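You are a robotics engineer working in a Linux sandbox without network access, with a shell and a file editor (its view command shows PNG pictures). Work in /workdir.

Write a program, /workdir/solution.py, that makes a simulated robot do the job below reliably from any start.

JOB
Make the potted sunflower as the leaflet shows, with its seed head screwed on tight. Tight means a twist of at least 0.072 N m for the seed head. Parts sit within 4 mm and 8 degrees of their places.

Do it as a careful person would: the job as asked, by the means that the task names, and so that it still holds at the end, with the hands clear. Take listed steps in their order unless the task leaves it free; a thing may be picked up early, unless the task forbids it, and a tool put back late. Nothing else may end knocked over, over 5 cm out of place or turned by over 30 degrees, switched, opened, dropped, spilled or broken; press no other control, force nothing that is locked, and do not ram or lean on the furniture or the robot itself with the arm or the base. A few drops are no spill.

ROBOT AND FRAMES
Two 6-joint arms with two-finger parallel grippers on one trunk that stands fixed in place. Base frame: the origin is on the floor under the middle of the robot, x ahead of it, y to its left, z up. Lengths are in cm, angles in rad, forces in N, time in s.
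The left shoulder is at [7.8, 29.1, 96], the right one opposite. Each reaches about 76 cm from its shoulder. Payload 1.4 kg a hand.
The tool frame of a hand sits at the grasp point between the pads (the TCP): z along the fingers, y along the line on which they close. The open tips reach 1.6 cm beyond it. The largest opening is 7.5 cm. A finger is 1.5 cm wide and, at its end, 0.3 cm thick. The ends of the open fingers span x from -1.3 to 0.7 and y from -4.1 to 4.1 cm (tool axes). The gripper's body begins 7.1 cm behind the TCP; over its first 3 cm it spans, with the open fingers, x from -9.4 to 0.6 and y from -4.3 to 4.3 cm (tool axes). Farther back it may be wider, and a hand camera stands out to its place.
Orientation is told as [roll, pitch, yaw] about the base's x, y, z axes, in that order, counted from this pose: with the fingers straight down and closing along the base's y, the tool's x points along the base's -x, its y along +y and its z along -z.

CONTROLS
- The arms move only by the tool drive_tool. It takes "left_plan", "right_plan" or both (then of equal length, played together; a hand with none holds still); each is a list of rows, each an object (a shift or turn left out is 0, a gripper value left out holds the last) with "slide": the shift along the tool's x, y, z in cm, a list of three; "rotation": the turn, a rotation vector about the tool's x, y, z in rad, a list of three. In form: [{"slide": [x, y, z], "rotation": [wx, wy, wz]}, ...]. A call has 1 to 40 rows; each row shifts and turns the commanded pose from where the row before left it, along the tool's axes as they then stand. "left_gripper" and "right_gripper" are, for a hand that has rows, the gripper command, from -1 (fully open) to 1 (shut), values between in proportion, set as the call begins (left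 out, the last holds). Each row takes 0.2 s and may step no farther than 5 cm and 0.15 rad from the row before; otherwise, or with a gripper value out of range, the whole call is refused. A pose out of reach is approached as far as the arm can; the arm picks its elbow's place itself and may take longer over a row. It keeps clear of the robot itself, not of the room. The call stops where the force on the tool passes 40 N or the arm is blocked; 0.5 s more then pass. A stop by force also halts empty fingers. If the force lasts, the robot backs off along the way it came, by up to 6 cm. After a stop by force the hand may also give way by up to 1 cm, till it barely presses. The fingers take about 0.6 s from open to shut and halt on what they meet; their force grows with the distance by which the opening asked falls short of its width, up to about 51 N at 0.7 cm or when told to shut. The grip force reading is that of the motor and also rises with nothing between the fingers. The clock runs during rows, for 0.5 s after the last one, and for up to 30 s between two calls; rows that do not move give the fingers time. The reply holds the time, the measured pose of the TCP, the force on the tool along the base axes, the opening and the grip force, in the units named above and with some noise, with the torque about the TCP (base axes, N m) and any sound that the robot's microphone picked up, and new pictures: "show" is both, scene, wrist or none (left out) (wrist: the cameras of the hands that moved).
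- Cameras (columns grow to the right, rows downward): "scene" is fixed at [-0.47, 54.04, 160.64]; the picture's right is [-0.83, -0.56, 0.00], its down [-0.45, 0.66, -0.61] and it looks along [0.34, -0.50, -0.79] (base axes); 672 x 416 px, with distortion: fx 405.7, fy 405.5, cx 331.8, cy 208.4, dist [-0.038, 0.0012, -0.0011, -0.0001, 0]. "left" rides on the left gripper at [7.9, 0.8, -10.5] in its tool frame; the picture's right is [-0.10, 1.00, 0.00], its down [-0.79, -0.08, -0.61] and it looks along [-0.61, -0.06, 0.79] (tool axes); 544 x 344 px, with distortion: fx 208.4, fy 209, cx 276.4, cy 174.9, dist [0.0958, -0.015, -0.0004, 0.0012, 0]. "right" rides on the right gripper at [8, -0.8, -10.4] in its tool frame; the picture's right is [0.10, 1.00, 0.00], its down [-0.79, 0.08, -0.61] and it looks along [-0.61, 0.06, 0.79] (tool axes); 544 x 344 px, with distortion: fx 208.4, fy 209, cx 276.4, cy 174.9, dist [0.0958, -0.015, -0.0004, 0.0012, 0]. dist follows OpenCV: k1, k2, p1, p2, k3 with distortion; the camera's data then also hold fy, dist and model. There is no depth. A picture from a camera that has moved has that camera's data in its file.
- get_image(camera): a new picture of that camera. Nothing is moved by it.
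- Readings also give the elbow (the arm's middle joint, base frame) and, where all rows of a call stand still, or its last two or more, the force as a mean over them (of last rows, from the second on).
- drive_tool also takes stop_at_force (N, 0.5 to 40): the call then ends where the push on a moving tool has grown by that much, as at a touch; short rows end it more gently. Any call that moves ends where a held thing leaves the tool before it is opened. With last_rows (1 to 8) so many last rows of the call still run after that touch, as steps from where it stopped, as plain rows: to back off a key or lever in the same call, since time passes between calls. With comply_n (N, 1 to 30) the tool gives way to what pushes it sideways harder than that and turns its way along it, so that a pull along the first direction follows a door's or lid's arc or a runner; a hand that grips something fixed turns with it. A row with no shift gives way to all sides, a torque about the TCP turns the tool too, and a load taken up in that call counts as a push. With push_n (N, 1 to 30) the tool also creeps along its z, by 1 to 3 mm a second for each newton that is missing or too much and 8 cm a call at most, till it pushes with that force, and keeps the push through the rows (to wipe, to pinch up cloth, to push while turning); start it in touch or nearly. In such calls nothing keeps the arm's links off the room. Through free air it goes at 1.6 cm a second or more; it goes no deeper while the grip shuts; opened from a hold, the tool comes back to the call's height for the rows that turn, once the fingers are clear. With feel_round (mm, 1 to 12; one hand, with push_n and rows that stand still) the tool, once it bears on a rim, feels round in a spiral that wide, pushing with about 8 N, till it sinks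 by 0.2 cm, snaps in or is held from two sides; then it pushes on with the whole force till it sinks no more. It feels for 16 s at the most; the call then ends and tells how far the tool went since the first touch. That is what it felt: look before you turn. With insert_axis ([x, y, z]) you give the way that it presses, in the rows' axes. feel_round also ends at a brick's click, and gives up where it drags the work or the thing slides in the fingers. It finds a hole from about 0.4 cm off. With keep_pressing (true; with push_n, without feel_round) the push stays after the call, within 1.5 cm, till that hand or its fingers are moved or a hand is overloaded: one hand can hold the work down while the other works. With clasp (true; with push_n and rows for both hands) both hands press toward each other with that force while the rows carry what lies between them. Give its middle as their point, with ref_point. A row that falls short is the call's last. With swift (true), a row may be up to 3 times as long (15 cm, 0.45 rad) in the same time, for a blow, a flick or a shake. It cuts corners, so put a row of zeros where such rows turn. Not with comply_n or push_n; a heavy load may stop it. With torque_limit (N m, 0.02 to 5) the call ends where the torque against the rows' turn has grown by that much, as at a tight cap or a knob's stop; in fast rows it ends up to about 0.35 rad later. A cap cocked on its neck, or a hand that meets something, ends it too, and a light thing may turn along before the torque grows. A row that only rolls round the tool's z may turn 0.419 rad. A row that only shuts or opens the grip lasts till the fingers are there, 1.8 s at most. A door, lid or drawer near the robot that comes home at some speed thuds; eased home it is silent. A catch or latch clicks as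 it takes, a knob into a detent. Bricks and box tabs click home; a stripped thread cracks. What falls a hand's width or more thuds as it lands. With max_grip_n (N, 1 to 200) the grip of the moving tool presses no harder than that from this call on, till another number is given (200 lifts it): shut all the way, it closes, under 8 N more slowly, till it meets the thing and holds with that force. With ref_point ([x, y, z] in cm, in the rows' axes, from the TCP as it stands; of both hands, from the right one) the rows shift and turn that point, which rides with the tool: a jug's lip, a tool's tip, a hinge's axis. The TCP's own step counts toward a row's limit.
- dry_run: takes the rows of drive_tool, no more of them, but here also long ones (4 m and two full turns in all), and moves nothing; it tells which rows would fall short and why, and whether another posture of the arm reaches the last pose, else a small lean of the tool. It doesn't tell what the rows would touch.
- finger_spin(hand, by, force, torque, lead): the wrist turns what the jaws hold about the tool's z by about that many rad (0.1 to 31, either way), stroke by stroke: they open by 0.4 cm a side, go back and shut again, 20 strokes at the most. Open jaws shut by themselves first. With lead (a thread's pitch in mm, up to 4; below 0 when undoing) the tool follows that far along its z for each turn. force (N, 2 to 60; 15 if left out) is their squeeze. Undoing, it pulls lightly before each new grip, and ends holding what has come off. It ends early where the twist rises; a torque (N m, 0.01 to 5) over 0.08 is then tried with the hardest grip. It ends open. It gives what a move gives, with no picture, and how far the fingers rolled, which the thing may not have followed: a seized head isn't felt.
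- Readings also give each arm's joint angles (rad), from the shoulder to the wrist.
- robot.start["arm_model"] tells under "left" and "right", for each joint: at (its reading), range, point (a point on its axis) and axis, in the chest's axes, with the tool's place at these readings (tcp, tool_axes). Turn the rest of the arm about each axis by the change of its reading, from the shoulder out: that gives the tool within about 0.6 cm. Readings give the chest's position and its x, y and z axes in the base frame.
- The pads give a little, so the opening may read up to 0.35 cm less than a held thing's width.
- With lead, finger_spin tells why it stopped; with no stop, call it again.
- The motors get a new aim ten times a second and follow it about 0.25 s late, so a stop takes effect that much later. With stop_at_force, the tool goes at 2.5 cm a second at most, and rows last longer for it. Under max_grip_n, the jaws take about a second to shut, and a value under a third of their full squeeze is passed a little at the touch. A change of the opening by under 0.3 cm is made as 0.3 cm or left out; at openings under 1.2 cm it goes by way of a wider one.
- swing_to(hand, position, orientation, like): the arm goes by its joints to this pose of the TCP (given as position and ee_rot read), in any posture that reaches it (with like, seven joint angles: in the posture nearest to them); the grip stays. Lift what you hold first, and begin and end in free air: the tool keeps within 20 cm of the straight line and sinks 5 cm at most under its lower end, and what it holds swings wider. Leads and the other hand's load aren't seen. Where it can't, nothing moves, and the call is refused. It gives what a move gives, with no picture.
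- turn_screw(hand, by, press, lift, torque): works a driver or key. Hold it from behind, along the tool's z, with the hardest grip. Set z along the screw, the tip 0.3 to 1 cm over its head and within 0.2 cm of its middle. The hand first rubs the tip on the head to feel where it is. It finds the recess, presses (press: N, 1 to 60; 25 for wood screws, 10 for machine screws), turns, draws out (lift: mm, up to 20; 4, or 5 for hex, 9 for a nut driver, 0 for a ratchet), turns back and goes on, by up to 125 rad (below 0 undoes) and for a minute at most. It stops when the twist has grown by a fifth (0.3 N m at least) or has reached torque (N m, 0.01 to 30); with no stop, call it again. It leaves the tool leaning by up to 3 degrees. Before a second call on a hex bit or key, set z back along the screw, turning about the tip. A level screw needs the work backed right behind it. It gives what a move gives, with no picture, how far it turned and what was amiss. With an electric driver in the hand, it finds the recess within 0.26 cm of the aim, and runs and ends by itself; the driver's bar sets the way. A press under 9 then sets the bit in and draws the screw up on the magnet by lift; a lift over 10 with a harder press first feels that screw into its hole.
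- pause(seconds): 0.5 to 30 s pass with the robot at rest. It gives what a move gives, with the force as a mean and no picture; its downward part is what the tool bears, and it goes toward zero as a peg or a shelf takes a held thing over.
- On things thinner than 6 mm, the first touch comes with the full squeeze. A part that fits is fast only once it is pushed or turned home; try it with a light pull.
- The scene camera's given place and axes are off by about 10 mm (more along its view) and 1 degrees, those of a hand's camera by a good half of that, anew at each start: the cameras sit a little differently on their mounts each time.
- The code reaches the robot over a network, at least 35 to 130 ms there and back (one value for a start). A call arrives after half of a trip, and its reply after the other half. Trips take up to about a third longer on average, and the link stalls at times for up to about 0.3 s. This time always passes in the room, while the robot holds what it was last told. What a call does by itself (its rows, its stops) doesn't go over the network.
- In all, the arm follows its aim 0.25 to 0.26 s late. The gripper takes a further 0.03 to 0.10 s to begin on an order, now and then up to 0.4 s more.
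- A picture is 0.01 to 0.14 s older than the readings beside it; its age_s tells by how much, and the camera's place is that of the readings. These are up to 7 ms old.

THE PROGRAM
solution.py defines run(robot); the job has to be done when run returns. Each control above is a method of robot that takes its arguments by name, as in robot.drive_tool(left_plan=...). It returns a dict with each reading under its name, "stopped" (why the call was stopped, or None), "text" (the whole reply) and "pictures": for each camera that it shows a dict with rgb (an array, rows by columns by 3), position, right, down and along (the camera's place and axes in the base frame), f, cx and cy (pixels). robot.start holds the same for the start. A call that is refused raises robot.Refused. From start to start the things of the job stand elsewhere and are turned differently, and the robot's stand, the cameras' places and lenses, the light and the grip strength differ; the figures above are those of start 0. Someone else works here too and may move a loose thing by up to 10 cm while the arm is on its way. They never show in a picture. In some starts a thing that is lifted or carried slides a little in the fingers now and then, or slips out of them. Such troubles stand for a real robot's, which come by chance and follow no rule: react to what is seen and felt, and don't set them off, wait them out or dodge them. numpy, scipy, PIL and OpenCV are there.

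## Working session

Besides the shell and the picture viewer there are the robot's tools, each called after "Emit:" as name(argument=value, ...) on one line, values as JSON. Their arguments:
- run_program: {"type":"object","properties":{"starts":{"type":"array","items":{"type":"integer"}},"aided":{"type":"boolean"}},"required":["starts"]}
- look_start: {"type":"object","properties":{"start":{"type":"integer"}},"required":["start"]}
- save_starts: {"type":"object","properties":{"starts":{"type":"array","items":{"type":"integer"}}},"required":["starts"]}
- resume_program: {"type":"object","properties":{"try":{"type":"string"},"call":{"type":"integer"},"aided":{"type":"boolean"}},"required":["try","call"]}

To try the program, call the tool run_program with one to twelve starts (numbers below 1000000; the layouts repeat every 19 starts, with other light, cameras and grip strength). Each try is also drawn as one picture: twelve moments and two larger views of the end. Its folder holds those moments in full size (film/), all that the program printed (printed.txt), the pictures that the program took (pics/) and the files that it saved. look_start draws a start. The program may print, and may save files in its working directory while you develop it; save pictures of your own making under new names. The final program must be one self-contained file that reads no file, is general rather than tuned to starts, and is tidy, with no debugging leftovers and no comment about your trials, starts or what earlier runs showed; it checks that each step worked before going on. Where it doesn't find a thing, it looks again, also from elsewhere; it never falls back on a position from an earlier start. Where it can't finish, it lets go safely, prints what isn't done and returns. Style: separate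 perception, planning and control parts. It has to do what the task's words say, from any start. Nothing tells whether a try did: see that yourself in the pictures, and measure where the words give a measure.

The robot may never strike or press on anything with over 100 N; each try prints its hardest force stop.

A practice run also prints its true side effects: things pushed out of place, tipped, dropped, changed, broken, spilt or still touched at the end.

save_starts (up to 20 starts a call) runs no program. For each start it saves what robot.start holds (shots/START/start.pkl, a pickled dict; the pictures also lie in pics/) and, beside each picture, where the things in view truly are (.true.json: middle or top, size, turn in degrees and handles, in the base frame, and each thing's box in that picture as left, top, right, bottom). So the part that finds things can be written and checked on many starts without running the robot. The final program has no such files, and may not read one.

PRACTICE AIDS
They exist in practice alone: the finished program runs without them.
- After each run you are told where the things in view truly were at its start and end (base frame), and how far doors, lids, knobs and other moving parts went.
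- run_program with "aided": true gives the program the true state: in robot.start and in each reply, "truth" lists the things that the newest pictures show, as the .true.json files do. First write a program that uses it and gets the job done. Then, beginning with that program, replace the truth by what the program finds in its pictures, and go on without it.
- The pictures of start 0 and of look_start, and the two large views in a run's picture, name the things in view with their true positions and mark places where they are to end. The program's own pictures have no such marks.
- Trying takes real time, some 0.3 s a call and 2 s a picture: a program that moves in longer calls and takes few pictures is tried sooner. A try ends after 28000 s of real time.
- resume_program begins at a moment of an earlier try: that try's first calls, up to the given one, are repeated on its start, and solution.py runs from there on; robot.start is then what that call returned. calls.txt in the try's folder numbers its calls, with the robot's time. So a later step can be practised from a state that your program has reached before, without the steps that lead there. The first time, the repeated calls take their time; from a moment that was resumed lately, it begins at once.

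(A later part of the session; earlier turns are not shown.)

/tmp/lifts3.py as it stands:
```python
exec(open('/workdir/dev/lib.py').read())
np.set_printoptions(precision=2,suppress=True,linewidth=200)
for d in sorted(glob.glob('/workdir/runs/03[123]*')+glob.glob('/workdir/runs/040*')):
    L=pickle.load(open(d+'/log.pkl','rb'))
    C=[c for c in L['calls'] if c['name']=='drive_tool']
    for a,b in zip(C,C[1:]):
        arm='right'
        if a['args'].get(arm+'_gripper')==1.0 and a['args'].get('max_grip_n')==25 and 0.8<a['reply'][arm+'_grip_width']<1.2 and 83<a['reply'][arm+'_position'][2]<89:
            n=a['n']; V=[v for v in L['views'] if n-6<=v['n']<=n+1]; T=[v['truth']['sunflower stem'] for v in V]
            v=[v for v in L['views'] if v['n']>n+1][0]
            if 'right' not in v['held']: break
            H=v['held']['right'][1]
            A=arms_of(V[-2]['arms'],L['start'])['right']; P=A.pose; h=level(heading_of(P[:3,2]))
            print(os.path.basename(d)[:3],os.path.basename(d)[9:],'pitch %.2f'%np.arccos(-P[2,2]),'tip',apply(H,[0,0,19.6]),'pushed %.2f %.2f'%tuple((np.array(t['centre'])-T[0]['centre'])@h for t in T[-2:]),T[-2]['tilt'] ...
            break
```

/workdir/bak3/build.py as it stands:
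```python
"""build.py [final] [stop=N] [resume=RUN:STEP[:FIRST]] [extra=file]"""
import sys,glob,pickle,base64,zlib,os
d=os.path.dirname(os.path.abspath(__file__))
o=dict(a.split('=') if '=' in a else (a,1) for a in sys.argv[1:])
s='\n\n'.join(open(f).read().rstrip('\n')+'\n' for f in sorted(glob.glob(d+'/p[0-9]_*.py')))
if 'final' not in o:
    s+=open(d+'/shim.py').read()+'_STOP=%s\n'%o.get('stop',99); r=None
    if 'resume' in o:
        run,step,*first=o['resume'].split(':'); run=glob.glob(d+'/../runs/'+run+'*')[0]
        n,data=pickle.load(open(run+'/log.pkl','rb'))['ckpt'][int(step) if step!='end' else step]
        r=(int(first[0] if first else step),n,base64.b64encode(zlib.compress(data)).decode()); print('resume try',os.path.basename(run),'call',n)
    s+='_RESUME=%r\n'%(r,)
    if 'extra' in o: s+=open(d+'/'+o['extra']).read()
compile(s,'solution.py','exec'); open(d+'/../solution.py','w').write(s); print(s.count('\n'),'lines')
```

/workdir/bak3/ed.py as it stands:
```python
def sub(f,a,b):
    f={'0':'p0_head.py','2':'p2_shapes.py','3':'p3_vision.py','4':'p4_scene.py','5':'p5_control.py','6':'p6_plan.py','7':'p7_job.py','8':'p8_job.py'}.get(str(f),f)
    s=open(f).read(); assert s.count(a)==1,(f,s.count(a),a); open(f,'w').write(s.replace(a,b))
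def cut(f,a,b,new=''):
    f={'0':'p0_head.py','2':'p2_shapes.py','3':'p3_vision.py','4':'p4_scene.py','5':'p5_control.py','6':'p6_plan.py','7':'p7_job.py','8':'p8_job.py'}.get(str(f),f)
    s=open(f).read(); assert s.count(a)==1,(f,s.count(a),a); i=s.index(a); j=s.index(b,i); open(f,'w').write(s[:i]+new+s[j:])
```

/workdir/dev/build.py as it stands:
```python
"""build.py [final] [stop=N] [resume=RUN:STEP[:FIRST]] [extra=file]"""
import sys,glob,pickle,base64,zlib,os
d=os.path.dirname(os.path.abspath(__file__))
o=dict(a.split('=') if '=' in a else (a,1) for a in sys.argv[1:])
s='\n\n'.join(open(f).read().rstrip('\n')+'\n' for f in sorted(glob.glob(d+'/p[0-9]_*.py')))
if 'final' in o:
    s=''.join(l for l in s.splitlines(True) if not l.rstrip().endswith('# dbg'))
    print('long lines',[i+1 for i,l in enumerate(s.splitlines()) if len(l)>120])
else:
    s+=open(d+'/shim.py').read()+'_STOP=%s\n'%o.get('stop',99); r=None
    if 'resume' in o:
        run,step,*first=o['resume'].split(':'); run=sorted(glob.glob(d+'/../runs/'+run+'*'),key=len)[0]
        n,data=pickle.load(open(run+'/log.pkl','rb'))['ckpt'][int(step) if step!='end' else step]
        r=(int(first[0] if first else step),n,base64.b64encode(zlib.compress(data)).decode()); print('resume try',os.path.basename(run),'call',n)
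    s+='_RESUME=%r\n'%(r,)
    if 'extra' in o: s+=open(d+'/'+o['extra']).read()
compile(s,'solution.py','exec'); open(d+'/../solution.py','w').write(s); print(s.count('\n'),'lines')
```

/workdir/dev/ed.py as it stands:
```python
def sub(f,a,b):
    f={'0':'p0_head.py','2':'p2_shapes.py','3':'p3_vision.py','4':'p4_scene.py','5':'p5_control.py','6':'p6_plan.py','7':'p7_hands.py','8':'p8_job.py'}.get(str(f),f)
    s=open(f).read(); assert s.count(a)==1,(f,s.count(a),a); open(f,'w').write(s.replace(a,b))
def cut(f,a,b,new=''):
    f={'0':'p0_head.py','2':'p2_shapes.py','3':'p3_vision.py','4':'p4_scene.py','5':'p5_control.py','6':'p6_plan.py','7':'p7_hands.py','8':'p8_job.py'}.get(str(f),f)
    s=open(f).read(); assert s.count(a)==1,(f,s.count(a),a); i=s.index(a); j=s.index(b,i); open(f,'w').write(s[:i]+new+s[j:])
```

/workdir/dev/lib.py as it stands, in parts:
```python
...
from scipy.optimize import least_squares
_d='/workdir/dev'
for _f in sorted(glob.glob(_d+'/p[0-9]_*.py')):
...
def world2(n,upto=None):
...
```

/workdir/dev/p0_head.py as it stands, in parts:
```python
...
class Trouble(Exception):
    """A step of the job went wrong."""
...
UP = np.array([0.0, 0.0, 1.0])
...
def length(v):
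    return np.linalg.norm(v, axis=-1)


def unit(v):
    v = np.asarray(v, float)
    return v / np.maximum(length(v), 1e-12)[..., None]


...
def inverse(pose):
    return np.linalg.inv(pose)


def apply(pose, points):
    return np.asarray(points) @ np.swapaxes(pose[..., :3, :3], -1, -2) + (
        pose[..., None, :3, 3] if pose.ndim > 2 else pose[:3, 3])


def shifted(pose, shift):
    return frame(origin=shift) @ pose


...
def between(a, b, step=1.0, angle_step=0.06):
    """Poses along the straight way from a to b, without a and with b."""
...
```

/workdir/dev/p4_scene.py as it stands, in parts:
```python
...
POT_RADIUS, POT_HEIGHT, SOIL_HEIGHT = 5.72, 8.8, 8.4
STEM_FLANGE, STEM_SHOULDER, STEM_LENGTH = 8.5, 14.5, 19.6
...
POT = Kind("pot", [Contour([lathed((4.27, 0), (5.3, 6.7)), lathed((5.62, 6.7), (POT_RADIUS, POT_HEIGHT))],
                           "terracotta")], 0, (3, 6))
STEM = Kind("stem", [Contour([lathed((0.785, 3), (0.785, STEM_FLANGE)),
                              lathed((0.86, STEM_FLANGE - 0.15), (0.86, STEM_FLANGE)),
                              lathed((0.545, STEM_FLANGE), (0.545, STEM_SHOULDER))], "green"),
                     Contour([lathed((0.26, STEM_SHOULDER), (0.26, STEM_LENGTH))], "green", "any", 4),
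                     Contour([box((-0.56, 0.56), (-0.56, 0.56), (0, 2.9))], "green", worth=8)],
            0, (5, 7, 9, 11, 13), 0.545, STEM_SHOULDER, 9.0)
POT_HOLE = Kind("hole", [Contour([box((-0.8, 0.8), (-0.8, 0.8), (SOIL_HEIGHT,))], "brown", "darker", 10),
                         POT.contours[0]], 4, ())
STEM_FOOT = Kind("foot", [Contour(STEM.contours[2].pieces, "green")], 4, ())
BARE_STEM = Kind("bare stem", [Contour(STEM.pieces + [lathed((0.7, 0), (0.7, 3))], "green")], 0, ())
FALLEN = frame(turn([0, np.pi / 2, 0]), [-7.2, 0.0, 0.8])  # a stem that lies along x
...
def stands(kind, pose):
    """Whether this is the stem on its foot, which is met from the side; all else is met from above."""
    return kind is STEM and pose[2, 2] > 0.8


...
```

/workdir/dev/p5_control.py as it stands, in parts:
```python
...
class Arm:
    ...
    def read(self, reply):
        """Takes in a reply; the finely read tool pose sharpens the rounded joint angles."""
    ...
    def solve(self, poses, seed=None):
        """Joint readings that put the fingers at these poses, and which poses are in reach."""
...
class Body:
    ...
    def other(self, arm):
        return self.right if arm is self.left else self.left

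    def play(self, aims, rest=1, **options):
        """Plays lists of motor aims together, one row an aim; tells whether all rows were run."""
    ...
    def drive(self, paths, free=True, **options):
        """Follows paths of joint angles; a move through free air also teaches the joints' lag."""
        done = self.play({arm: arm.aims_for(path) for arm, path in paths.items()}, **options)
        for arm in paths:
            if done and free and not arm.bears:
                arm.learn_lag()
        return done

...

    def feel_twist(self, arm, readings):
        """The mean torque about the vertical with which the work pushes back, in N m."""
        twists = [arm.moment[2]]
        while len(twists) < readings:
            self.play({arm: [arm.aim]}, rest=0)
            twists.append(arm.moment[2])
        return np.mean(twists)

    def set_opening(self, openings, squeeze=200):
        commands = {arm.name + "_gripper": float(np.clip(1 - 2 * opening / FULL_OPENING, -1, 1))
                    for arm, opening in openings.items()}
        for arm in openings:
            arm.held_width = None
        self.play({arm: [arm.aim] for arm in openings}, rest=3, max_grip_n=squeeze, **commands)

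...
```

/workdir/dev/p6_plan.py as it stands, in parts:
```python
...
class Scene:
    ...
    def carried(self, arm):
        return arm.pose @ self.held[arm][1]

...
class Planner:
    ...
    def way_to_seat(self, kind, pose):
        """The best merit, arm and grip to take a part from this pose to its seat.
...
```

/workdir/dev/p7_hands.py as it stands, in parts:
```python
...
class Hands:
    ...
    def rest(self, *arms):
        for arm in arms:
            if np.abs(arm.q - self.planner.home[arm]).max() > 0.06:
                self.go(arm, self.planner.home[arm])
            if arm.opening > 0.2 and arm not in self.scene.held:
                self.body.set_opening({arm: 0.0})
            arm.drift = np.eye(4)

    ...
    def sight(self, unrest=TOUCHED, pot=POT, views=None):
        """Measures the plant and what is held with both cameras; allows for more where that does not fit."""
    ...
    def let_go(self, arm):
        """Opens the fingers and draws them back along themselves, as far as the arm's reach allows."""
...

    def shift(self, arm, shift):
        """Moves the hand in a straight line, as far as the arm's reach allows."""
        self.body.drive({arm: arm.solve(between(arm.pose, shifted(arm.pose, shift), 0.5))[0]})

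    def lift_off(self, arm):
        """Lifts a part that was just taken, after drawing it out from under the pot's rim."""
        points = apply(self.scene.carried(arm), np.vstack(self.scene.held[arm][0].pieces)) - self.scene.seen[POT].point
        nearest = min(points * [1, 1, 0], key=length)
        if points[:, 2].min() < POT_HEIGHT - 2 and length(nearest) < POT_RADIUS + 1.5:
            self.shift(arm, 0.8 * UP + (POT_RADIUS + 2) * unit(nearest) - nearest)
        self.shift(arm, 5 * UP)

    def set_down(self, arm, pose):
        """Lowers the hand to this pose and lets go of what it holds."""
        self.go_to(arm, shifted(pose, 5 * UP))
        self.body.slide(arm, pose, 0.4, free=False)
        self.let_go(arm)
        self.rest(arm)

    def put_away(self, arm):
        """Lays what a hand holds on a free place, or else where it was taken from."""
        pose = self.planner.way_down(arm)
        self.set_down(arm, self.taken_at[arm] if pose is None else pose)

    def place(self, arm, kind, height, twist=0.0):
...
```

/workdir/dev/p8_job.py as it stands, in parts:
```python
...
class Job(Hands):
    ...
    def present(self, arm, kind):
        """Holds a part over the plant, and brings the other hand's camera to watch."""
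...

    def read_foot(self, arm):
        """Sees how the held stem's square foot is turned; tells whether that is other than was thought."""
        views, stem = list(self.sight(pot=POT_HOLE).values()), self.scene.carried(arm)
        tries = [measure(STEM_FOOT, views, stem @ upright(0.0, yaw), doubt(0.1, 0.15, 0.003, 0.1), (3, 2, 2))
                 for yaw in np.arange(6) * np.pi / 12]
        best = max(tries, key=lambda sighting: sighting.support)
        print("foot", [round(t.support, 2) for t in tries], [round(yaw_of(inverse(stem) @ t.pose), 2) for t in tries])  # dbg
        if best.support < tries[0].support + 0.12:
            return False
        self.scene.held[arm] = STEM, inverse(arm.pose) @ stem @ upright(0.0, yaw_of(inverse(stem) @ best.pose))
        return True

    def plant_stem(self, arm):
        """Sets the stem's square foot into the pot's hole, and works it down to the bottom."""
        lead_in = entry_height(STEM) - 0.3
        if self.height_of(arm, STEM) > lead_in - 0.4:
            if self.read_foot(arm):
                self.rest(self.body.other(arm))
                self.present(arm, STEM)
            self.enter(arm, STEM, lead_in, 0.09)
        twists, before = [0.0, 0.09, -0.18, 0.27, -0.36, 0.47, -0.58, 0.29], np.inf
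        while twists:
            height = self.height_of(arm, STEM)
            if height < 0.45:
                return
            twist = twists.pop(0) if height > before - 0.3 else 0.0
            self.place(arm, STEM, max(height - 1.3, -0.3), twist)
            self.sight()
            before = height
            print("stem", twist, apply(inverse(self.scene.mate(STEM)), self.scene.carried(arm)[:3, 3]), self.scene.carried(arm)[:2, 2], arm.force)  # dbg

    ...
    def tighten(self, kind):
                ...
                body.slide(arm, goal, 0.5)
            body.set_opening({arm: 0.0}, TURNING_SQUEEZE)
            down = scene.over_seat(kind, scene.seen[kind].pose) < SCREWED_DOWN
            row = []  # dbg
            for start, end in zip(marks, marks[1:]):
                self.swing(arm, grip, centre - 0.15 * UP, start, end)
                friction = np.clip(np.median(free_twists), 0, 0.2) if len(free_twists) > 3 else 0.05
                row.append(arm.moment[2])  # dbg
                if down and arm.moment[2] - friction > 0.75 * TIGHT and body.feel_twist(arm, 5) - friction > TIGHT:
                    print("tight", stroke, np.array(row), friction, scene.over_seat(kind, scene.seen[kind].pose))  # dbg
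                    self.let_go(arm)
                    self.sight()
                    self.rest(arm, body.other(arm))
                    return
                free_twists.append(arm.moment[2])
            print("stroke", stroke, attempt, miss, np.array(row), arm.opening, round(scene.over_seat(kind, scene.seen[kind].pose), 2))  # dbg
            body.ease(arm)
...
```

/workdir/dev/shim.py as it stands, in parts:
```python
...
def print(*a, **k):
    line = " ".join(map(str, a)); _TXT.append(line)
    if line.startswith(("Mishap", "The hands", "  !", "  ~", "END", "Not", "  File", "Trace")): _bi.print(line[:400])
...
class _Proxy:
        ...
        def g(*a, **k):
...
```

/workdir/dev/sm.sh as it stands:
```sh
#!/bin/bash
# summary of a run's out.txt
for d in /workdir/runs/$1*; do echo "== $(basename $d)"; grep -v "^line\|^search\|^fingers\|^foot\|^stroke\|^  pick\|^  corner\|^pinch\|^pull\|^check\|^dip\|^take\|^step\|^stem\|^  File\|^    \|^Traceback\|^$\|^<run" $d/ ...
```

```bash
cd /workdir/dev; cat > /tmp/e2.py <<'E'
import sys; sys.path.insert(0,'/workdir/dev')
from ed import *
sub(4,"0.545, STEM_SHOULDER, 9.0)","0.545, STEM_SHOULDER, 10.2)")
cut(5,"    def feel_twist(","    def set_opening",'''    def feel(self, arm, readings):
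        """The mean force and torque on a hand that stands still."""
        loads = [(arm.force, arm.moment)]
        while len(loads) < readings:
            self.play({arm: [arm.aim]}, rest=0)
            loads.append((arm.force, arm.moment))
        return np.mean(loads, 0)

''')
sub(8,"body.feel_twist(arm, 5) - friction","body.feel(arm, 5)[1, 2] - friction")
cut(7,"    def shift(self","    def set_down",'''    def shift(self, arm, shift):
        """Moves the hand in a straight line, as far as the arm's reach allows."""
        self.body.drive({arm: arm.solve(between(arm.pose, shifted(arm.pose, shift), 0.5))[0]}, free=False)

    def lift_off(self, arm):
        """Lifts a part that was just taken, after drawing it out from under the pot's rim.

        A stem that sticks in its holder, so that its board comes up too, is let down again.
        """
        kind, pose = self.scene.held[arm][0], self.scene.carried(arm)
        points = apply(pose, np.vstack(kind.pieces)) - self.scene.seen[POT].point
        nearest = min(points * [1, 1, 0], key=length)
        if points[:, 2].min() < POT_HEIGHT - 2 and length(nearest) < POT_RADIUS + 1.5:
            self.shift(arm, 0.8 * UP + (POT_RADIUS + 2) * unit(nearest) - nearest)
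        self.shift(arm, 5 * UP)
        if stands(kind, pose):
            force, moment = self.body.feel(arm, 3)
            print("  lifted", force, moment)  # dbg
            if force[2] < -3.3 or length(moment[:2]) > 0.12:
                self.shift(arm, (self.taken_at[arm] - arm.pose)[:3, 3] - 0.3 * UP)
                self.let_go(arm)
                raise Trouble("the stem stuck in its holder")

''')
E
python3 /tmp/e2.py; cat > /tmp/pl.py <<'E'
exec(open('/workdir/dev/lib.py').read())
for n in range(19):
    b,sc,pl=world2(n,STEM); m,arm,g=pl.way_to_seat(STEM,sc.seen[STEM].pose)
    print(n,arm.name,round(m,1),round(np.arccos(-g[2,2]),2),apply(inverse(g),[0,0,19.6]), )
E
python3 /tmp/pl.py; python3 build.py stop=2
```

```text
0 right 5.5 0.8 [-6.039 -0.    -5.057]
1 right 5.6 0.8 [-6.039 -0.    -5.057]
2 right 4.8 0.8 [-6.039  0.    -5.057]
3 right 5.5 0.8 [-6.039 -0.    -5.057]
4 right 5.1 0.8 [-6.039  0.    -5.057]
5 right 5.0 0.8 [-6.039 -0.    -5.057]
6 right 5.1 0.8 [-6.039  0.    -5.057]
7 right 5.6 0.8 [-6.039  0.    -5.057]
8 right 4.7 0.8 [-6.039  0.    -5.057]
9 right 5.5 0.8 [-6.039 -0.    -5.057]
10 right 5.6 0.8 [-6.039  0.    -5.057]
11 right 4.7 0.8 [-6.039 -0.    -5.057]
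12 right 5.4 0.8 [-6.039 -0.    -5.057]
13 right 5.4 0.8 [-6.039  0.    -5.057]
14 right 5.6 0.8 [-6.039  0.    -5.057]
15 right 4.8 0.8 [-6.039  0.    -5.057]
16 right 5.2 0.8 [-6.039 -0.    -5.057]
17 right 5.7 0.8 [-6.039  0.    -5.057]
18 right 5.2 0.8 [-6.039  0.    -5.057]
2232 lines
```

Emit:
run_program(starts=[101,105,106,107,20,52,51,8], aided=true)

```text
start 101: the program ran to its end; ended at 128 s after 75 calls; force stops 0; side effects: none; picture: runs/041_start101/film.png
truly, at the start (base frame, cm): plaster-filled flower pot middle [47.5, 1.5, 79.4], turned -90.0 degrees; sunflower stem middle [49.2, -29.8, 85.6], turned -81.0 degrees; leaf pair middle [38.4, -34.3, 76.9], turned 58.0 degrees; calyx middle [41.9, 17.8, 76.4], turned 16.0 degrees; large petal ring middle [36.8, 39.6, 76.7], turned 144.0 degrees; small petal ring middle [43.1, -10.6, 76.6], turned 174.0 degrees; seed head middle [32.4, 2.9, 75.9], turned -114.0 degrees; petal board middle [39.7, 30.9, 75.7], turned -90.0 degrees; stem board middle [43.3, -21.6, 76.7], turned -81.0 degrees; glue gun plug middle [25.8, -55.0, 60.0], turned -90.0 degrees; green floral tape roll middle [56.0, 39.5, 75.6], turned -90.0 degrees
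truly, at the end (base frame, cm): plaster-filled flower pot middle [47.5, 1.5, 79.4], turned -90.0 degrees; sunflower stem middle [47.5, 1.5, 90.4], turned -91.0 degrees; leaf pair middle [38.4, -34.3, 76.9], turned 58.0 degrees; calyx middle [41.9, 17.8, 76.4], turned 16.0 degrees; large petal ring middle [36.8, 39.6, 76.7], turned 144.0 degrees; small petal ring middle [43.1, -10.6, 76.6], turned 174.0 degrees; seed head middle [32.4, 2.9, 75.9], turned -114.0 degrees; petal board middle [39.7, 30.9, 75.7], turned -90.0 degrees; stem board middle [43.3, -21.6, 76.7], turned -81.0 degrees; green floral tape roll middle [56.0, 39.5, 75.6], turned -90.0 degrees; spare glue stick middle [52.5, 52.0, 75.3], turned -86.0 degrees
END ['step 1 done: call 75 clock [127.5] cpu 5'] []

start 105: the program ran to its end; ended at 173 s after 100 calls; force stops 0; side effects: none; picture: runs/041_start105/film.png
truly, at the start (base frame, cm): plaster-filled flower pot middle [53.6, -1.7, 79.4], turned 105.0 degrees; sunflower stem middle [54.0, -38.9, 85.6], turned -74.0 degrees; leaf pair middle [51.2, -31.5, 76.9], turned -130.0 degrees; calyx middle [47.8, 12.0, 76.4], turned -90.0 degrees; large petal ring middle [39.6, 35.3, 76.4], turned 116.0 degrees; small petal ring middle [54.2, -17.6, 76.4], turned -79.0 degrees; seed head middle [40.2, 13.8, 76.7], turned -22.0 degrees; stem board middle [47.2, -31.5, 76.7], turned -74.0 degrees; petal board middle [43.3, 20.5, 75.7], turned -90.0 degrees; spare glue stick middle [57.5, 47.0, 75.3], turned -86.0 degrees; glue gun plug middle [30.8, -60.0, 60.0], turned -90.0 degrees
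truly, at the end (base frame, cm): plaster-filled flower pot middle [39.8, -2.6, 79.4], turned 103.0 degrees; sunflower stem middle [39.9, -2.5, 90.4], turned 13.0 degrees; leaf pair middle [51.2, -31.5, 76.9], turned -130.0 degrees; calyx middle [47.8, 12.0, 76.4], turned -90.0 degrees; large petal ring middle [39.6, 35.3, 76.4], turned 116.0 degrees; small petal ring middle [54.2, -17.6, 76.4], turned -79.0 degrees; seed head middle [40.2, 13.8, 76.7], turned -22.0 degrees; petal board middle [43.3, 20.5, 75.7], turned -90.0 degrees; stem board middle [47.2, -31.5, 76.7], turned -74.0 degrees; spare glue stick middle [57.5, 47.0, 75.3], turned -86.0 degrees; green floral tape roll middle [61.0, 34.5, 75.6], turned -90.0 degrees
END ['step 1 done: call 100 clock [172.6] cpu 6'] []

start 106: the program ran to its end; ended at 158 s after 75 calls; force stops 0; side effects: none; picture: runs/041_start106/film.png
truly, at the start (base frame, cm): plaster-filled flower pot middle [45.6, -9.8, 79.4], turned -93.0 degrees; sunflower stem middle [35.0, -47.5, 85.6], turned -93.0 degrees; leaf pair middle [23.5, -44.5, 76.9], turned -178.0 degrees; calyx middle [37.1, 2.5, 76.4], turned 42.0 degrees; large petal ring middle [27.2, 22.6, 76.6], turned -75.0 degrees; small petal ring middle [31.2, -34.2, 76.6], turned 73.0 degrees; seed head middle [40.6, 19.8, 76.7], turned 57.0 degrees; petal board middle [33.2, 14.2, 75.7], turned -87.0 degrees; stem board middle [31.0, -38.2, 76.7], turned -93.0 degrees; green floral tape roll middle [51.0, 29.5, 75.6], turned -90.0 degrees; glue gun plug middle [20.8, -65.0, 60.0], turned -90.0 degrees; sunflower leaflet middle [63.9, -9.8, 87.0], turned -84.0 degrees
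truly, at the end (base frame, cm): plaster-filled flower pot middle [34.9, -7.7, 79.4], turned -97.0 degrees; sunflower stem middle [34.8, -7.7, 90.4], turned -7.0 degrees; leaf pair middle [23.5, -44.5, 76.9], turned -178.0 degrees; large petal ring middle [27.2, 22.6, 76.6], turned -75.0 degrees; small petal ring middle [31.2, -34.2, 76.6], turned 73.0 degrees; seed head middle [40.6, 19.8, 76.7], turned 57.0 degrees; stem board middle [31.0, -38.2, 76.7], turned -93.0 degrees; petal board middle [33.2, 14.2, 75.7], turned -87.0 degrees; spare glue stick middle [47.5, 42.0, 75.3], turned -86.0 degrees; green floral tape roll middle [51.0, 29.5, 75.6], turned -90.0 degrees; pliers middle [54.8, 39.8, 75.8], turned -80.0 degrees
END ['step 1 done: call 75 clock [157.5] cpu 5'] []

start 107: the program ran to its end; ended at 162 s after 83 calls; force stops 0; side effects: none; picture: runs/041_start107/film.png
truly, at the start (base frame, cm): plaster-filled flower pot middle [49.2, 3.8, 79.4], turned 4.0 degrees; sunflower stem middle [46.1, -33.2, 85.6], turned -84.0 degrees; leaf pair middle [27.5, -27.6, 76.1], turned -101.0 degrees; calyx middle [29.0, 29.9, 76.4], turned 92.0 degrees; large petal ring middle [41.8, 38.9, 76.6], turned 83.0 degrees; small petal ring middle [45.3, -23.8, 76.6], turned -69.0 degrees; seed head middle [27.5, 20.0, 76.7], turned -47.0 degrees; petal board middle [37.5, 25.9, 75.7], turned -91.0 degrees; stem board middle [40.8, -24.7, 76.7], turned -84.0 degrees; green floral tape roll middle [56.0, 39.5, 75.6], turned -90.0 degrees; spare glue stick middle [52.5, 52.0, 75.3], turned -86.0 degrees
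truly, at the end (base frame, cm): plaster-filled flower pot middle [40.9, 0.9, 79.4], turned 6.0 degrees; sunflower stem middle [40.9, 0.9, 90.4], turned 8.0 degrees; leaf pair middle [27.5, -27.6, 76.1], turned -101.0 degrees; calyx middle [29.0, 29.9, 76.4], turned 92.0 degrees; large petal ring middle [41.8, 38.9, 76.6], turned 83.0 degrees; small petal ring middle [45.3, -23.8, 76.6], turned -69.0 degrees; seed head middle [27.5, 20.0, 76.7], turned -47.0 degrees; petal board middle [37.5, 25.9, 75.7], turned -91.0 degrees; stem board middle [40.8, -24.7, 76.7], turned -84.0 degrees; green floral tape roll middle [56.0, 39.5, 75.6], turned -90.0 degrees; spare glue stick middle [52.5, 52.0, 75.3], turned -86.0 degrees
END ['step 1 done: call 83 clock [161.6] cpu 5'] []

start 20: the program ran to its end; ended at 162 s after 83 calls; force stops 0; side effects: none; picture: runs/041_start20/film.png
truly, at the start (base frame, cm): plaster-filled flower pot middle [55.5, 7.5, 79.4], turned 14.0 degrees; sunflower stem middle [54.0, -25.0, 85.6], turned -87.0 degrees; leaf pair middle [39.2, -27.3, 76.7], turned -59.0 degrees; calyx middle [37.2, 34.0, 76.2], turned 30.0 degrees; large petal ring middle [50.3, 32.1, 76.7], turned 103.0 degrees; small petal ring middle [53.9, -18.3, 76.6], turned 0.0 degrees; seed head middle [37.2, 18.7, 76.6], turned -43.0 degrees; petal board middle [47.3, 30.4, 75.7], turned -90.0 degrees; glue gun plug middle [35.8, -50.0, 60.0], turned -90.0 degrees; stem board middle [49.1, -16.3, 76.7], turned -87.0 degrees
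truly, at the end (base frame, cm): plaster-filled flower pot middle [42.8, 4.6, 79.4], turned 13.0 degrees; sunflower stem middle [42.8, 4.6, 90.4], turned -76.0 degrees; leaf pair middle [39.2, -27.3, 76.7], turned -59.0 degrees; calyx middle [37.2, 34.0, 76.2], turned 30.0 degrees; large petal ring middle [50.3, 32.1, 76.7], turned 103.0 degrees; small petal ring middle [53.9, -18.3, 76.6], turned 0.0 degrees; seed head middle [37.2, 18.7, 76.6], turned -43.0 degrees; petal board middle [47.3, 30.4, 75.7], turned -90.0 degrees; stem board middle [49.0, -16.3, 76.7], turned -87.0 degrees
END ['step 1 done: call 83 clock [162.2] cpu 5'] []

start 52: the program ran to its end; ended at 295 s after 230 calls; force stops 0; side effects: none; picture: runs/041_start52/film.png
truly, at the start (base frame, cm): plaster-filled flower pot middle [53.8, 1.4, 79.4], turned 87.0 degrees; sunflower stem middle [51.8, -33.0, 85.6], turned -114.0 degrees; leaf pair middle [46.7, -16.1, 76.9], turned 61.0 degrees; calyx middle [54.8, 16.8, 76.4], turned 55.0 degrees; large petal ring middle [43.0, 38.5, 76.6], turned -118.0 degrees; small petal ring middle [57.2, -22.1, 76.6], turned -39.0 degrees; seed head middle [39.8, 19.8, 76.7], turned -142.0 degrees; petal board middle [48.8, 28.5, 75.7], turned -96.0 degrees; stem board middle [51.4, -23.0, 76.7], turned -114.0 degrees; glue gun plug middle [35.8, -55.0, 60.0], turned -90.0 degrees
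truly, at the end (base frame, cm): plaster-filled flower pot middle [45.5, 0.5, 79.4], turned 89.0 degrees; sunflower stem middle [45.4, 0.5, 90.4], turned -90.0 degrees; leaf pair middle [46.7, -16.1, 76.9], turned 61.0 degrees; calyx middle [54.8, 16.8, 76.4], turned 55.0 degrees; large petal ring middle [43.0, 38.5, 76.6], turned -118.0 degrees; small petal ring middle [57.2, -22.1, 76.6], turned -39.0 degrees; seed head middle [39.8, 19.8, 76.7], turned -142.0 degrees; petal board middle [48.8, 28.5, 75.7], turned -96.0 degrees; stem board middle [51.4, -23.0, 76.7], turned -114.0 degrees
END ['step 1 done: call 230 clock [294.7] cpu 11'] []

start 51: the program ran to its end; ended at 158 s after 79 calls; force stops 0; side effects: none; picture: runs/041_start51/film.png
truly, at the start (base frame, cm): plaster-filled flower pot middle [54.0, 11.6, 79.4], turned 51.0 degrees; sunflower stem middle [51.4, -20.6, 85.6], turned -90.0 degrees; leaf pair middle [40.4, -24.7, 76.9], turned -171.0 degrees; calyx middle [33.8, 25.6, 76.1], turned 148.0 degrees; large petal ring middle [36.7, 50.3, 76.6], turned 122.0 degrees; small petal ring middle [52.2, -10.7, 76.6], turned -35.0 degrees; seed head middle [35.5, 37.6, 76.7], turned -160.0 degrees; stem board middle [46.9, -11.6, 76.7], turned -90.0 degrees; petal board middle [42.3, 39.0, 75.7], turned -81.0 degrees; glue gun plug middle [30.8, -45.0, 60.0], turned -90.0 degrees; tan rubber band middle [70.1, -40.1, 75.1]; white stamen bunch middle [74.9, -37.7, 75.7], turned -90.0 degrees; green stem wire middle [73.9, -43.1, 75.1], turned -90.0 degrees; green floral tape roll middle [61.0, 49.5, 75.6], turned -90.0 degrees; glue gun cord middle [48.7, -53.6, 55.7]; spare glue stick middle [57.5, 62.0, 75.3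], turned -86.0 degrees
truly, at the end (base frame, cm): plaster-filled flower pot middle [38.8, 9.5, 79.4], turned 52.0 degrees; sunflower stem middle [38.8, 9.5, 90.4], turned -38.0 degrees; leaf pair middle [40.4, -24.7, 76.9], turned -171.0 degrees; calyx middle [33.8, 25.6, 76.1], turned 148.0 degrees; large petal ring middle [36.7, 50.3, 76.6], turned 122.0 degrees; small petal ring middle [52.2, -10.7, 76.6], turned -35.0 degrees; seed head middle [35.5, 37.6, 76.7], turned -160.0 degrees; petal board middle [42.3, 39.0, 75.7], turned -81.0 degrees; stem board middle [46.9, -11.6, 76.7], turned -90.0 degrees; glue gun plug middle [30.8, -45.0, 60.0], turned -90.0 degrees
END ['step 1 done: call 79 clock [157.9] cpu 5'] []

start 8: the program ran to its end; ended at 156 s after 82 calls; force stops 0; side effects: none; picture: runs/041_start8/film.png
truly, at the start (base frame, cm): plaster-filled flower pot middle [44.8, -4.4, 79.4], turned -100.0 degrees; sunflower stem middle [37.8, -36.5, 85.6], turned -90.0 degrees; leaf pair middle [36.7, -42.2, 76.5], turned -178.0 degrees; calyx middle [38.0, 7.7, 76.4], turned 165.0 degrees; large petal ring middle [23.9, 31.2, 76.6], turned 72.0 degrees; small petal ring middle [42.0, -22.2, 76.6], turned 112.0 degrees; seed head middle [26.4, 14.8, 76.7], turned 140.0 degrees; petal board middle [31.1, 20.3, 75.7], turned -90.0 degrees; stem board middle [33.3, -27.5, 76.7], turned -90.0 degrees; sunflower leaflet middle [63.1, -5.2, 87.0], turned -89.0 degrees; green floral tape roll middle [51.0, 34.5, 75.6], turned -90.0 degrees
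truly, at the end (base frame, cm): plaster-filled flower pot middle [34.5, -6.4, 79.4], turned -101.0 degrees; sunflower stem middle [34.5, -6.4, 90.4], turned -102.0 degrees; leaf pair middle [36.7, -42.2, 76.5], turned -178.0 degrees; calyx middle [38.0, 7.7, 76.4], turned 165.0 degrees; large petal ring middle [23.9, 31.2, 76.6], turned 72.0 degrees; small petal ring middle [42.0, -22.2, 76.6], turned 112.0 degrees; seed head middle [26.4, 14.8, 76.7], turned 140.0 degrees; stem board middle [33.3, -27.5, 76.7], turned -90.0 degrees; petal board middle [31.1, 20.3, 75.7], turned -90.0 degrees; green floral tape roll middle [51.0, 34.5, 75.6], turned -90.0 degrees; spare glue stick middle [47.5, 47.0, 75.3], turned -86.0 degrees; pliers middle [54.8, 44.8, 75.8], turned -80.0 degrees
END ['step 1 done: call 82 clock [155.9] cpu 5'] []
```

```bash
cd /workdir/dev; sed -i "s#glob.glob('/workdir/runs/03\[123\]\*')+glob.glob('/workdir/runs/040\*')#glob.glob('/workdir/runs/041*')#" /tmp/lifts3.py; python3 /tmp/lifts3.py; grep -h lifted ../runs/041*/out.txt; ./sm.sh 041 | grep -v END; grep -v "^search" ../runs/041_start52/out.txt | cut -c1-170; grep -v "^search" ../runs/041_start105/out.txt | cut -c1-170
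```

```text
041 101 pitch 0.81 tip [-5.79  0.11 -5.3 ] pushed 0.00 0.00 0 0 q4 0.13 corner [ 0.16 -0.48 10.21]
041 105 pitch 0.80 tip [-5.98  0.06 -5.13] pushed 0.00 0.08 0 0 q4 0.07 corner [-0.16 -0.14 10.19]
041 106 pitch 0.80 tip [-5.87 -0.08 -5.35] pushed 0.00 0.02 0 1 q4 0.37 corner [-0.45 -0.19 10.11]
041 107 pitch 0.81 tip [-5.79  0.1  -5.14] pushed 0.00 0.13 0 1 q4 0.32 corner [-0.33 -0.24 10.33]
041 20 pitch 0.80 tip [-5.98 -0.02 -5.41] pushed 0.00 0.00 0 0 q4 0.08 corner [ 0.11 -0.41 10.  ]
041 51 pitch 0.81 tip [-5.7  -0.02 -5.09] pushed 0.00 0.08 0 1 q4 0.05 corner [-0.03 -0.5  10.43]
041 52 pitch 0.82 tip [-5.74  0.19 -5.1 ] pushed 0.00 -0.03 0 1 q4 0.02 corner [ 0.19 -0.42 10.39]
041 8 pitch 0.82 tip [-5.82  0.03 -5.05] pushed 0.00 0.00 0 0 q4 0.51 corner [ 0.26 -0.28 10.36]
  lifted [-0.51  0.01 -1.33] [ 0.02 -0.04  0.  ]
  lifted [-0.48  0.05 -1.68] [-0.02 -0.02 -0.01]
  lifted [ 0.14  0.11 -1.38] [ 0.   -0.02 -0.01]
  lifted [-0.28  0.1  -1.62] [-0.   -0.07 -0.03]
  lifted [-0.18 -0.48 -1.2 ] [-0.01  0.    0.03]
  lifted [-0.28  0.12 -1.73] [ 0.03 -0.04  0.02]
  lifted [-0.16 -0.19 -1.95] [ 0.01 -0.02 -0.02]
  lifted [-0.19  0.18 -1.22] [ 0.   -0.03  0.  ]
== 041_start101
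  lifted [-0.51  0.01 -1.33] [ 0.02 -0.04  0.  ]
dips 1 lines 4 22 75 
== 041_start105
  lifted [-0.48  0.05 -1.68] [-0.02 -0.02 -0.01]
dips 1 lines 7 22 100 
== 041_start106
  lifted [ 0.14  0.11 -1.38] [ 0.   -0.02 -0.01]
dips 1 lines 3 22 75 
== 041_start107
  lifted [-0.28  0.1  -1.62] [-0.   -0.07 -0.03]
dips 1 lines 4 22 83 
== 041_start20
  lifted [-0.18 -0.48 -1.2 ] [-0.01  0.    0.03]
dips 1 lines 4 22 83 
== 041_start51
  lifted [-0.28  0.12 -1.73] [ 0.03 -0.04  0.02]
dips 1 lines 4 23 79 
== 041_start52
  lifted [-0.16 -0.19 -1.95] [ 0.01 -0.02 -0.02]
dips 6 lines 27 22 230 
== 041_start8
  lifted [-0.19  0.18 -1.22] [ 0.   -0.03  0.  ]
dips 1 lines 4 22 82 
fingers [ 8.31  1.43 -9.84] [  8.39   1.34 -10.05] [0.79 0.79 0.92 0.62 0.48 0.91 0.59]
fingers [  7.39  -0.38 -10.02] [  7.31  -0.38 -10.16] [0.95 0.71 0.7  0.76 0.52 0.93 0.6 ]
step 0 done: call 22 clock [27.4] cpu 11
pinch [(array([5.1, 6.2, 0.6]), array([48.25,  4.88, 78.67])), (array([ 4.6, -5.5, -0.1]), array([47.98, -4.63, 78.68]))]
pull to [44.36  0.11 75.  ]
take stem right 5.6 0.8
  pick 2 [-0.17 -0.26  0.26] [-1.6 -0.2  0.5]
  corner [-0.44  0.15 10.39] 0.97
  lifted [-0.16 -0.19 -1.95] [ 0.01 -0.02 -0.02]
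foot [np.float64(0.53), np.float64(0.74), np.float64(0.76), np.float64(0.45), np.float64(0.74), np.float64(0.73)] [np.float64(0.05), np.float64(0.4), np.float64(0.43), np
line 58 [0.35 0.  ] 2.35 [-0.01 -0.01 -0.  ]
line 61 [0.17 0.01] 1.48 [ 0.   -0.01  0.  ]
line 64 [0.08 0.1 ] 0.8 [ 0.01 -0.01  0.01]
line 73 [ 0.   -0.15] 0.88 [ 0.   -0.01  0.01]
line 78 [-0.06 -0.07] 0.9 [ 0.01 -0.01  0.02]
dip 2.500000000000001 [0.05 0.07 2.8 ] [-2.9 -2.7  5.3]
line 87 [-0.02 -0.04] 0.64 [ 0.01 -0.02  0.13]
line 90 [-0.21  0.08] 0.78 [ 0.01 -0.    0.01]
line 96 [-0.15  0.05] 0.74 [ 0.01 -0.01  0.  ]
line 106 [0.15 0.17] 0.59 [ 0.01 -0.02 -0.01]
line 111 [-0.01 -0.05] 0.74 [ 0.01 -0.01 -0.  ]
dip 2.500000000000001 [0.04 0.   2.61] [-2.1 -1.7  3.5]
line 118 [0.01 0.04] 0.57 [ 0.   -0.02 -0.19]
line 121 [-0.32 -0.04] 1.61 [-0.01  0.01 -0.  ]
line 125 [-0.33  0.01] 0.61 [ 0.   -0.01  0.  ]
line 135 [ 0.18 -0.02] 0.37 [ 0.   -0.02 -0.  ]
line 145 [0.07 0.07] 0.45 [ 0.   -0.02 -0.  ]
dip 2.500000000000001 [-0.03 -0.04  2.65] [-2.3 -1.2  4.5]
line 154 [0.05 0.04] 0.65 [ 0.   -0.02  0.33]
line 157 [0.1  0.64] 0.73 [ 0.01 -0.01  0.01]
line 160 [-0.27  0.04] 1.48 [0.   0.01 0.  ]
line 164 [-0.24  0.01] 0.6 [ 0.01 -0.01  0.  ]
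line 174 [0.12 0.09] 0.5 [ 0.01 -0.01 -0.01]
line 181 [ 0.06 -0.  ] 0.54 [ 0.01 -0.01 -0.01]
dip 2.500000000000001 [ 0.08 -0.    2.45] [-2.5 -2.   3.4]
line 189 [-0.05 -0.  ] 0.79 [ 0.01 -0.01 -0.45]
line 192 [-0.01  0.02] 1.51 [-0.    0.   -0.01]
line 195 [0.04 0.06] 0.73 [ 0.01 -0.01 -0.  ]
dip 2.500000000000001 [-0.09 -0.03  2.69] [-1.7 -1.8  3.9]
line 203 [0.07 0.07] 0.38 [ 0.01 -0.02  0.61]
line 206 [0.05 0.37] 0.6 [ 0.01 -0.01  0.01]
line 215 [0.01 0.1 ] 0.76 [ 0.   -0.01 -0.  ]
dip 2.500000000000001 [-0.04 -0.11  1.76] [-0.6 -0.3 -0.2]
stem 0.0 [-0.06 -0.02  0.24] [0.01 0.01] [0.9 1.2 0.2]
check stem 0.24 0.005
step 1 done: call 230 clock [294.7] cpu 11
fingers [ 7.21  0.59 -9.85] [ 7.12  0.52 -9.86] [0.7  0.93 0.75 0.45 0.5  0.71 0.47]
fingers [  7.09  -0.37 -10.17] [  7.16  -0.47 -10.38] [0.93 0.57 0.66 0.84 0.65 0.91 0.54]
step 0 done: call 22 clock [26.8] cpu 12
pinch [(array([3.8, 5.9, 0.3]), array([42.59,  1.96, 78.38])), (array([ 4.2, -6.6, -0.3]), array([42.49, -7.17, 78.5 ]))]
pull to [39.21 -2.61 75.  ]
take stem right 5.6 0.8
  pick 2 [ 0.06 -0.09  0.01] [-1.7  0.7 -0.4]
  corner [-0.22 -0.   10.19] 0.99
  lifted [-0.48  0.05 -1.68] [-0.02 -0.02 -0.01]
foot [np.float64(0.75), np.float64(0.75), np.float64(0.65), np.float64(0.61), np.float64(0.58), np.float64(0.56)] [np.float64(0.2), np.float64(0.26), np.float64(0.51), np
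line 55 [0.32 0.3 ] 2.46 [ 0.01 -0.01  0.  ]
line 58 [ 0.11 -0.17] 1.39 [ 0.   -0.   -0.01]
line 61 [ 0.12 -0.19] 0.61 [ 0.01 -0.02 -0.01]
line 68 [-0.15 -0.07] 0.65 [ 0.   -0.01  0.  ]
line 78 [ 0.18 -0.07] 0.58 [ 0.   -0.02 -0.  ]
line 83 [ 0.09 -0.08] 0.61 [ 0.   -0.02  0.  ]
line 86 [0.04 0.01] 0.58 [ 0.01 -0.02  0.01]
dip 2.500000000000001 [ 0.01 -0.04  1.85] [-0.2  0.3  0.2]
stem 0.0 [-0.01  0.02  0.34] [0.01 0.  ] [ 1.5  1.2 -0.6]
check stem 0.18 0.011
step 1 done: call 100 clock [172.6] cpu 6
```

```bash
cd /workdir/dev; grep -H "^foot" ../runs/03[1-9]*/out.txt ../runs/04*/out.txt | sed 's/np.float64//g; s/[()]//g; s#../runs/##; s#/out.txt:foot##'
```

```text
031_start38 [0.77, 0.51, 0.74, 0.73, 0.76, 0.76] [-0.19, 0.19, 0.63, 0.67, 1.31, 1.35]
031_start41 [0.77, 0.8, 0.74, 0.74, 0.41, 0.61] [0.14, 0.19, 0.53, 0.56, 1.0, 1.56]
031_start44 [0.78, 0.77, 0.52, 0.64, 0.63, 0.77] [0.16, 0.18, 0.47, 0.77, 0.83, 1.64]
031_start47 [0.72, 0.77, 0.78, 0.57, 0.72, 0.74] [-0.12, 0.41, 0.47, 0.89, 1.16, 1.23]
031_start48 [0.73, 0.72, 0.7, 0.7, 0.7, 0.72] [0.03, 0.37, 0.43, 1.06, 1.11, 1.18]
031_start49 [0.73, 0.74, 0.41, 0.39, 0.5, 0.63] [0.05, 0.05, 0.49, 0.86, 1.29, 1.44]
032_start38 [0.78, 0.73, 0.71, 0.7, 0.75, 0.75] [-0.16, 0.41, 0.47, 0.5, 1.22, 1.25]
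032_start47 [0.77, 0.73, 0.76, 0.75, 0.77, 0.78] [-0.24, 0.47, 0.54, 0.58, 1.21, 1.26]
032_start49 [0.77, 0.77, 0.58, 0.71, 0.72, 0.79] [0.17, 0.2, 0.67, 0.84, 0.9, 1.55]
032_start51 [0.72, 0.76, 0.32, 0.52, 0.51, 0.77] [-0.11, -0.09, 0.57, 0.88, 0.93, 1.33]
032_start52 [0.7, 0.78, 0.75, 0.78, 0.78, 0.77] [0.2, 0.41, 0.43, 1.08, 1.11, 1.15]
032_start54 [0.79, 0.78, 0.74, 0.72, 0.43, 0.8] [0.13, 0.16, 0.58, 0.6, 0.98, 1.66]
033_start57 [0.76, 0.53, 0.7, 0.72, 0.56, 0.77] [-0.17, 0.28, 0.59, 0.7, 1.22, 1.35]
033_start62 [0.76, 0.69, 0.65, 0.3, 0.42, 0.68] [0.04, 0.11, 0.28, 0.77, 1.16, 1.56]
033_start63 [0.02, 0.01, 0.01, 0.01, 0.01, 0.01] [0.0, 0.25, 0.52, 0.79, 1.05, 1.31]
039_start60 [0.79, 0.77, 0.78, 0.43, 0.67, 0.81] [-0.05, 0.26, 0.29, 0.75, 1.41, 1.49]
039_start63 [0.8, 0.79, 0.79, 0.83, 0.82, 0.82] [-0.25, 0.37, 0.39, 0.46, 1.25, 1.28]
039_start63 [0.79, 0.82, 0.82, 0.7, 0.8, 0.8] [-0.26, 0.35, 0.37, 0.54, 1.26, 1.28]
039_start63 [0.8, 0.67, 0.34, 0.35, 0.33, 0.68] [0.07, 0.24, 0.47, 0.79, 1.06, 1.58]
039_start65 [0.62, 0.67, 0.45, 0.25, 0.6, 0.62] [-0.03, 0.02, 0.5, 0.83, 1.31, 1.34]
039_start68 [0.53, 0.54, 0.39, 0.28, 0.28, 0.5] [-0.01, 0.07, 0.49, 1.05, 1.11, 1.17]
039_start68 [0.64, 0.66, 0.61, 0.42, 0.42, 0.56] [0.01, 0.23, 0.29, 0.97, 1.1, 1.17]
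039_start70 [0.59, 0.58, 0.63, 0.66, 0.63, 0.42] [0.13, 0.41, 0.6, 0.71, 0.81, 1.51]
040_start100 [0.67, 0.7, 0.58, 0.3, 0.41, 0.6] [0.07, 0.06, 0.26, 0.77, 1.12, 1.55]
040_start102 [0.79, 0.78, 0.58, 0.63, 0.59, 0.62] [0.2, 0.22, 0.57, 0.97, 1.03, 1.24]
040_start103 [0.78, 0.77, 0.71, 0.69, 0.7, 0.79] [0.16, 0.19, 0.64, 0.66, 0.69, 1.65]
040_start104 [0.73, 0.76, 0.74, 0.38, 0.75, 0.7] [0.08, 0.38, 0.44, 0.84, 1.17, 1.25]
040_start105 [0.65, 0.72, 0.52, 0.7, 0.59, 0.6] [-0.07, 0.28, 0.54, 0.69, 1.28, 1.35]
040_start106 [0.75, 0.76, 0.66, 0.4, 0.4, 0.58] [0.12, 0.18, 0.25, 0.77, 1.02, 1.57]
040_start107 [0.76, 0.78, 0.78, 0.74, 0.73, 0.75] [0.15, 0.28, 0.32, 1.04, 1.07, 1.15]
041_start101 [0.76, 0.75, 0.74, 0.77, 0.77, 0.5] [0.24, 0.26, 0.31, 0.81, 0.86, 1.25]
041_start105 [0.75, 0.75, 0.65, 0.61, 0.58, 0.56] [0.2, 0.26, 0.51, 0.71, 1.1, 1.16]
041_start106 [0.77, 0.76, 0.67, 0.69, 0.53, 0.77] [0.13, 0.17, 0.6, 0.62, 0.8, 1.64]
041_start107 [0.76, 0.76, 0.77, 0.6, 0.69, 0.69] [0.25, 0.32, 0.35, 0.85, 1.02, 1.06]
041_start20 [0.75, 0.75, 0.74, 0.73, 0.42, 0.79] [0.1, 0.12, 0.5, 0.53, 1.04, 1.64]
041_start51 [0.72, 0.73, 0.58, 0.58, 0.73, 0.76] [-0.1, -0.05, 0.63, 0.72, 1.3, 1.32]
041_start52 [0.53, 0.74, 0.76, 0.45, 0.74, 0.73] [0.05, 0.4, 0.43, 0.9, 1.11, 1.16]
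041_start8 [0.71, 0.79, 0.78, 0.61, 0.77, 0.78] [-0.21, 0.41, 0.44, 0.97, 1.16, 1.2]
```

```bash
cd /workdir/dev; cat > /tmp/e3.py <<'E'
import sys; sys.path.insert(0,'/workdir/dev')
from ed import *
cut(8,"    def read_foot(","    def plant_stem(")
sub(8,'''            if self.read_foot(arm):
                self.rest(self.body.other(arm))
                self.present(arm, STEM)
''','''            self.sight(pot=POT_HOLE)
''')
sub(8,'''            self.sight(pot=POT_HOLE)
''','')
cut(4,"STEM_FOOT = ","BARE_STEM = ")
E
python3 /tmp/e3.py; grep -n "STEM_FOOT\|read_foot" *.py; grep -n "def plant_stem" -A18 p8_job.py; python3 build.py
```

```text
216:    def plant_stem(self, arm):
217-        """Sets the stem's square foot into the pot's hole, and works it down to the bottom."""
218-        lead_in = entry_height(STEM) - 0.3
219-        if self.height_of(arm, STEM) > lead_in - 0.4:
220-            self.enter(arm, STEM, lead_in, 0.09)
221-        twists, before = [0.0, 0.09, -0.18, 0.27, -0.36, 0.47, -0.58, 0.29], np.inf
222-        while twists:
223-            height = self.height_of(arm, STEM)
224-            if height < 0.45:
225-                return
226-            twist = twists.pop(0) if height > before - 0.3 else 0.0
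227-            self.place(arm, STEM, max(height - 1.3, -0.3), twist)
228-            self.sight()
229-            before = height
230-            print("stem", twist, apply(inverse(self.scene.mate(STEM)), self.scene.carried(arm)[:3, 3]), self.scene.carried(arm)[:2, 2], arm.force)  # dbg
231-
232-    def thread_on(self, arm, kind):
233-        """Passes a part's bore over the stem's tip, and for the leaves over its shoulder, down toward the seat."""
234-        steps = {STEM_LENGTH: 0.15, STEM_SHOULDER: 0.055} if kind is LEAVES else {STEM_LENGTH: 0.05}
2216 lines
```

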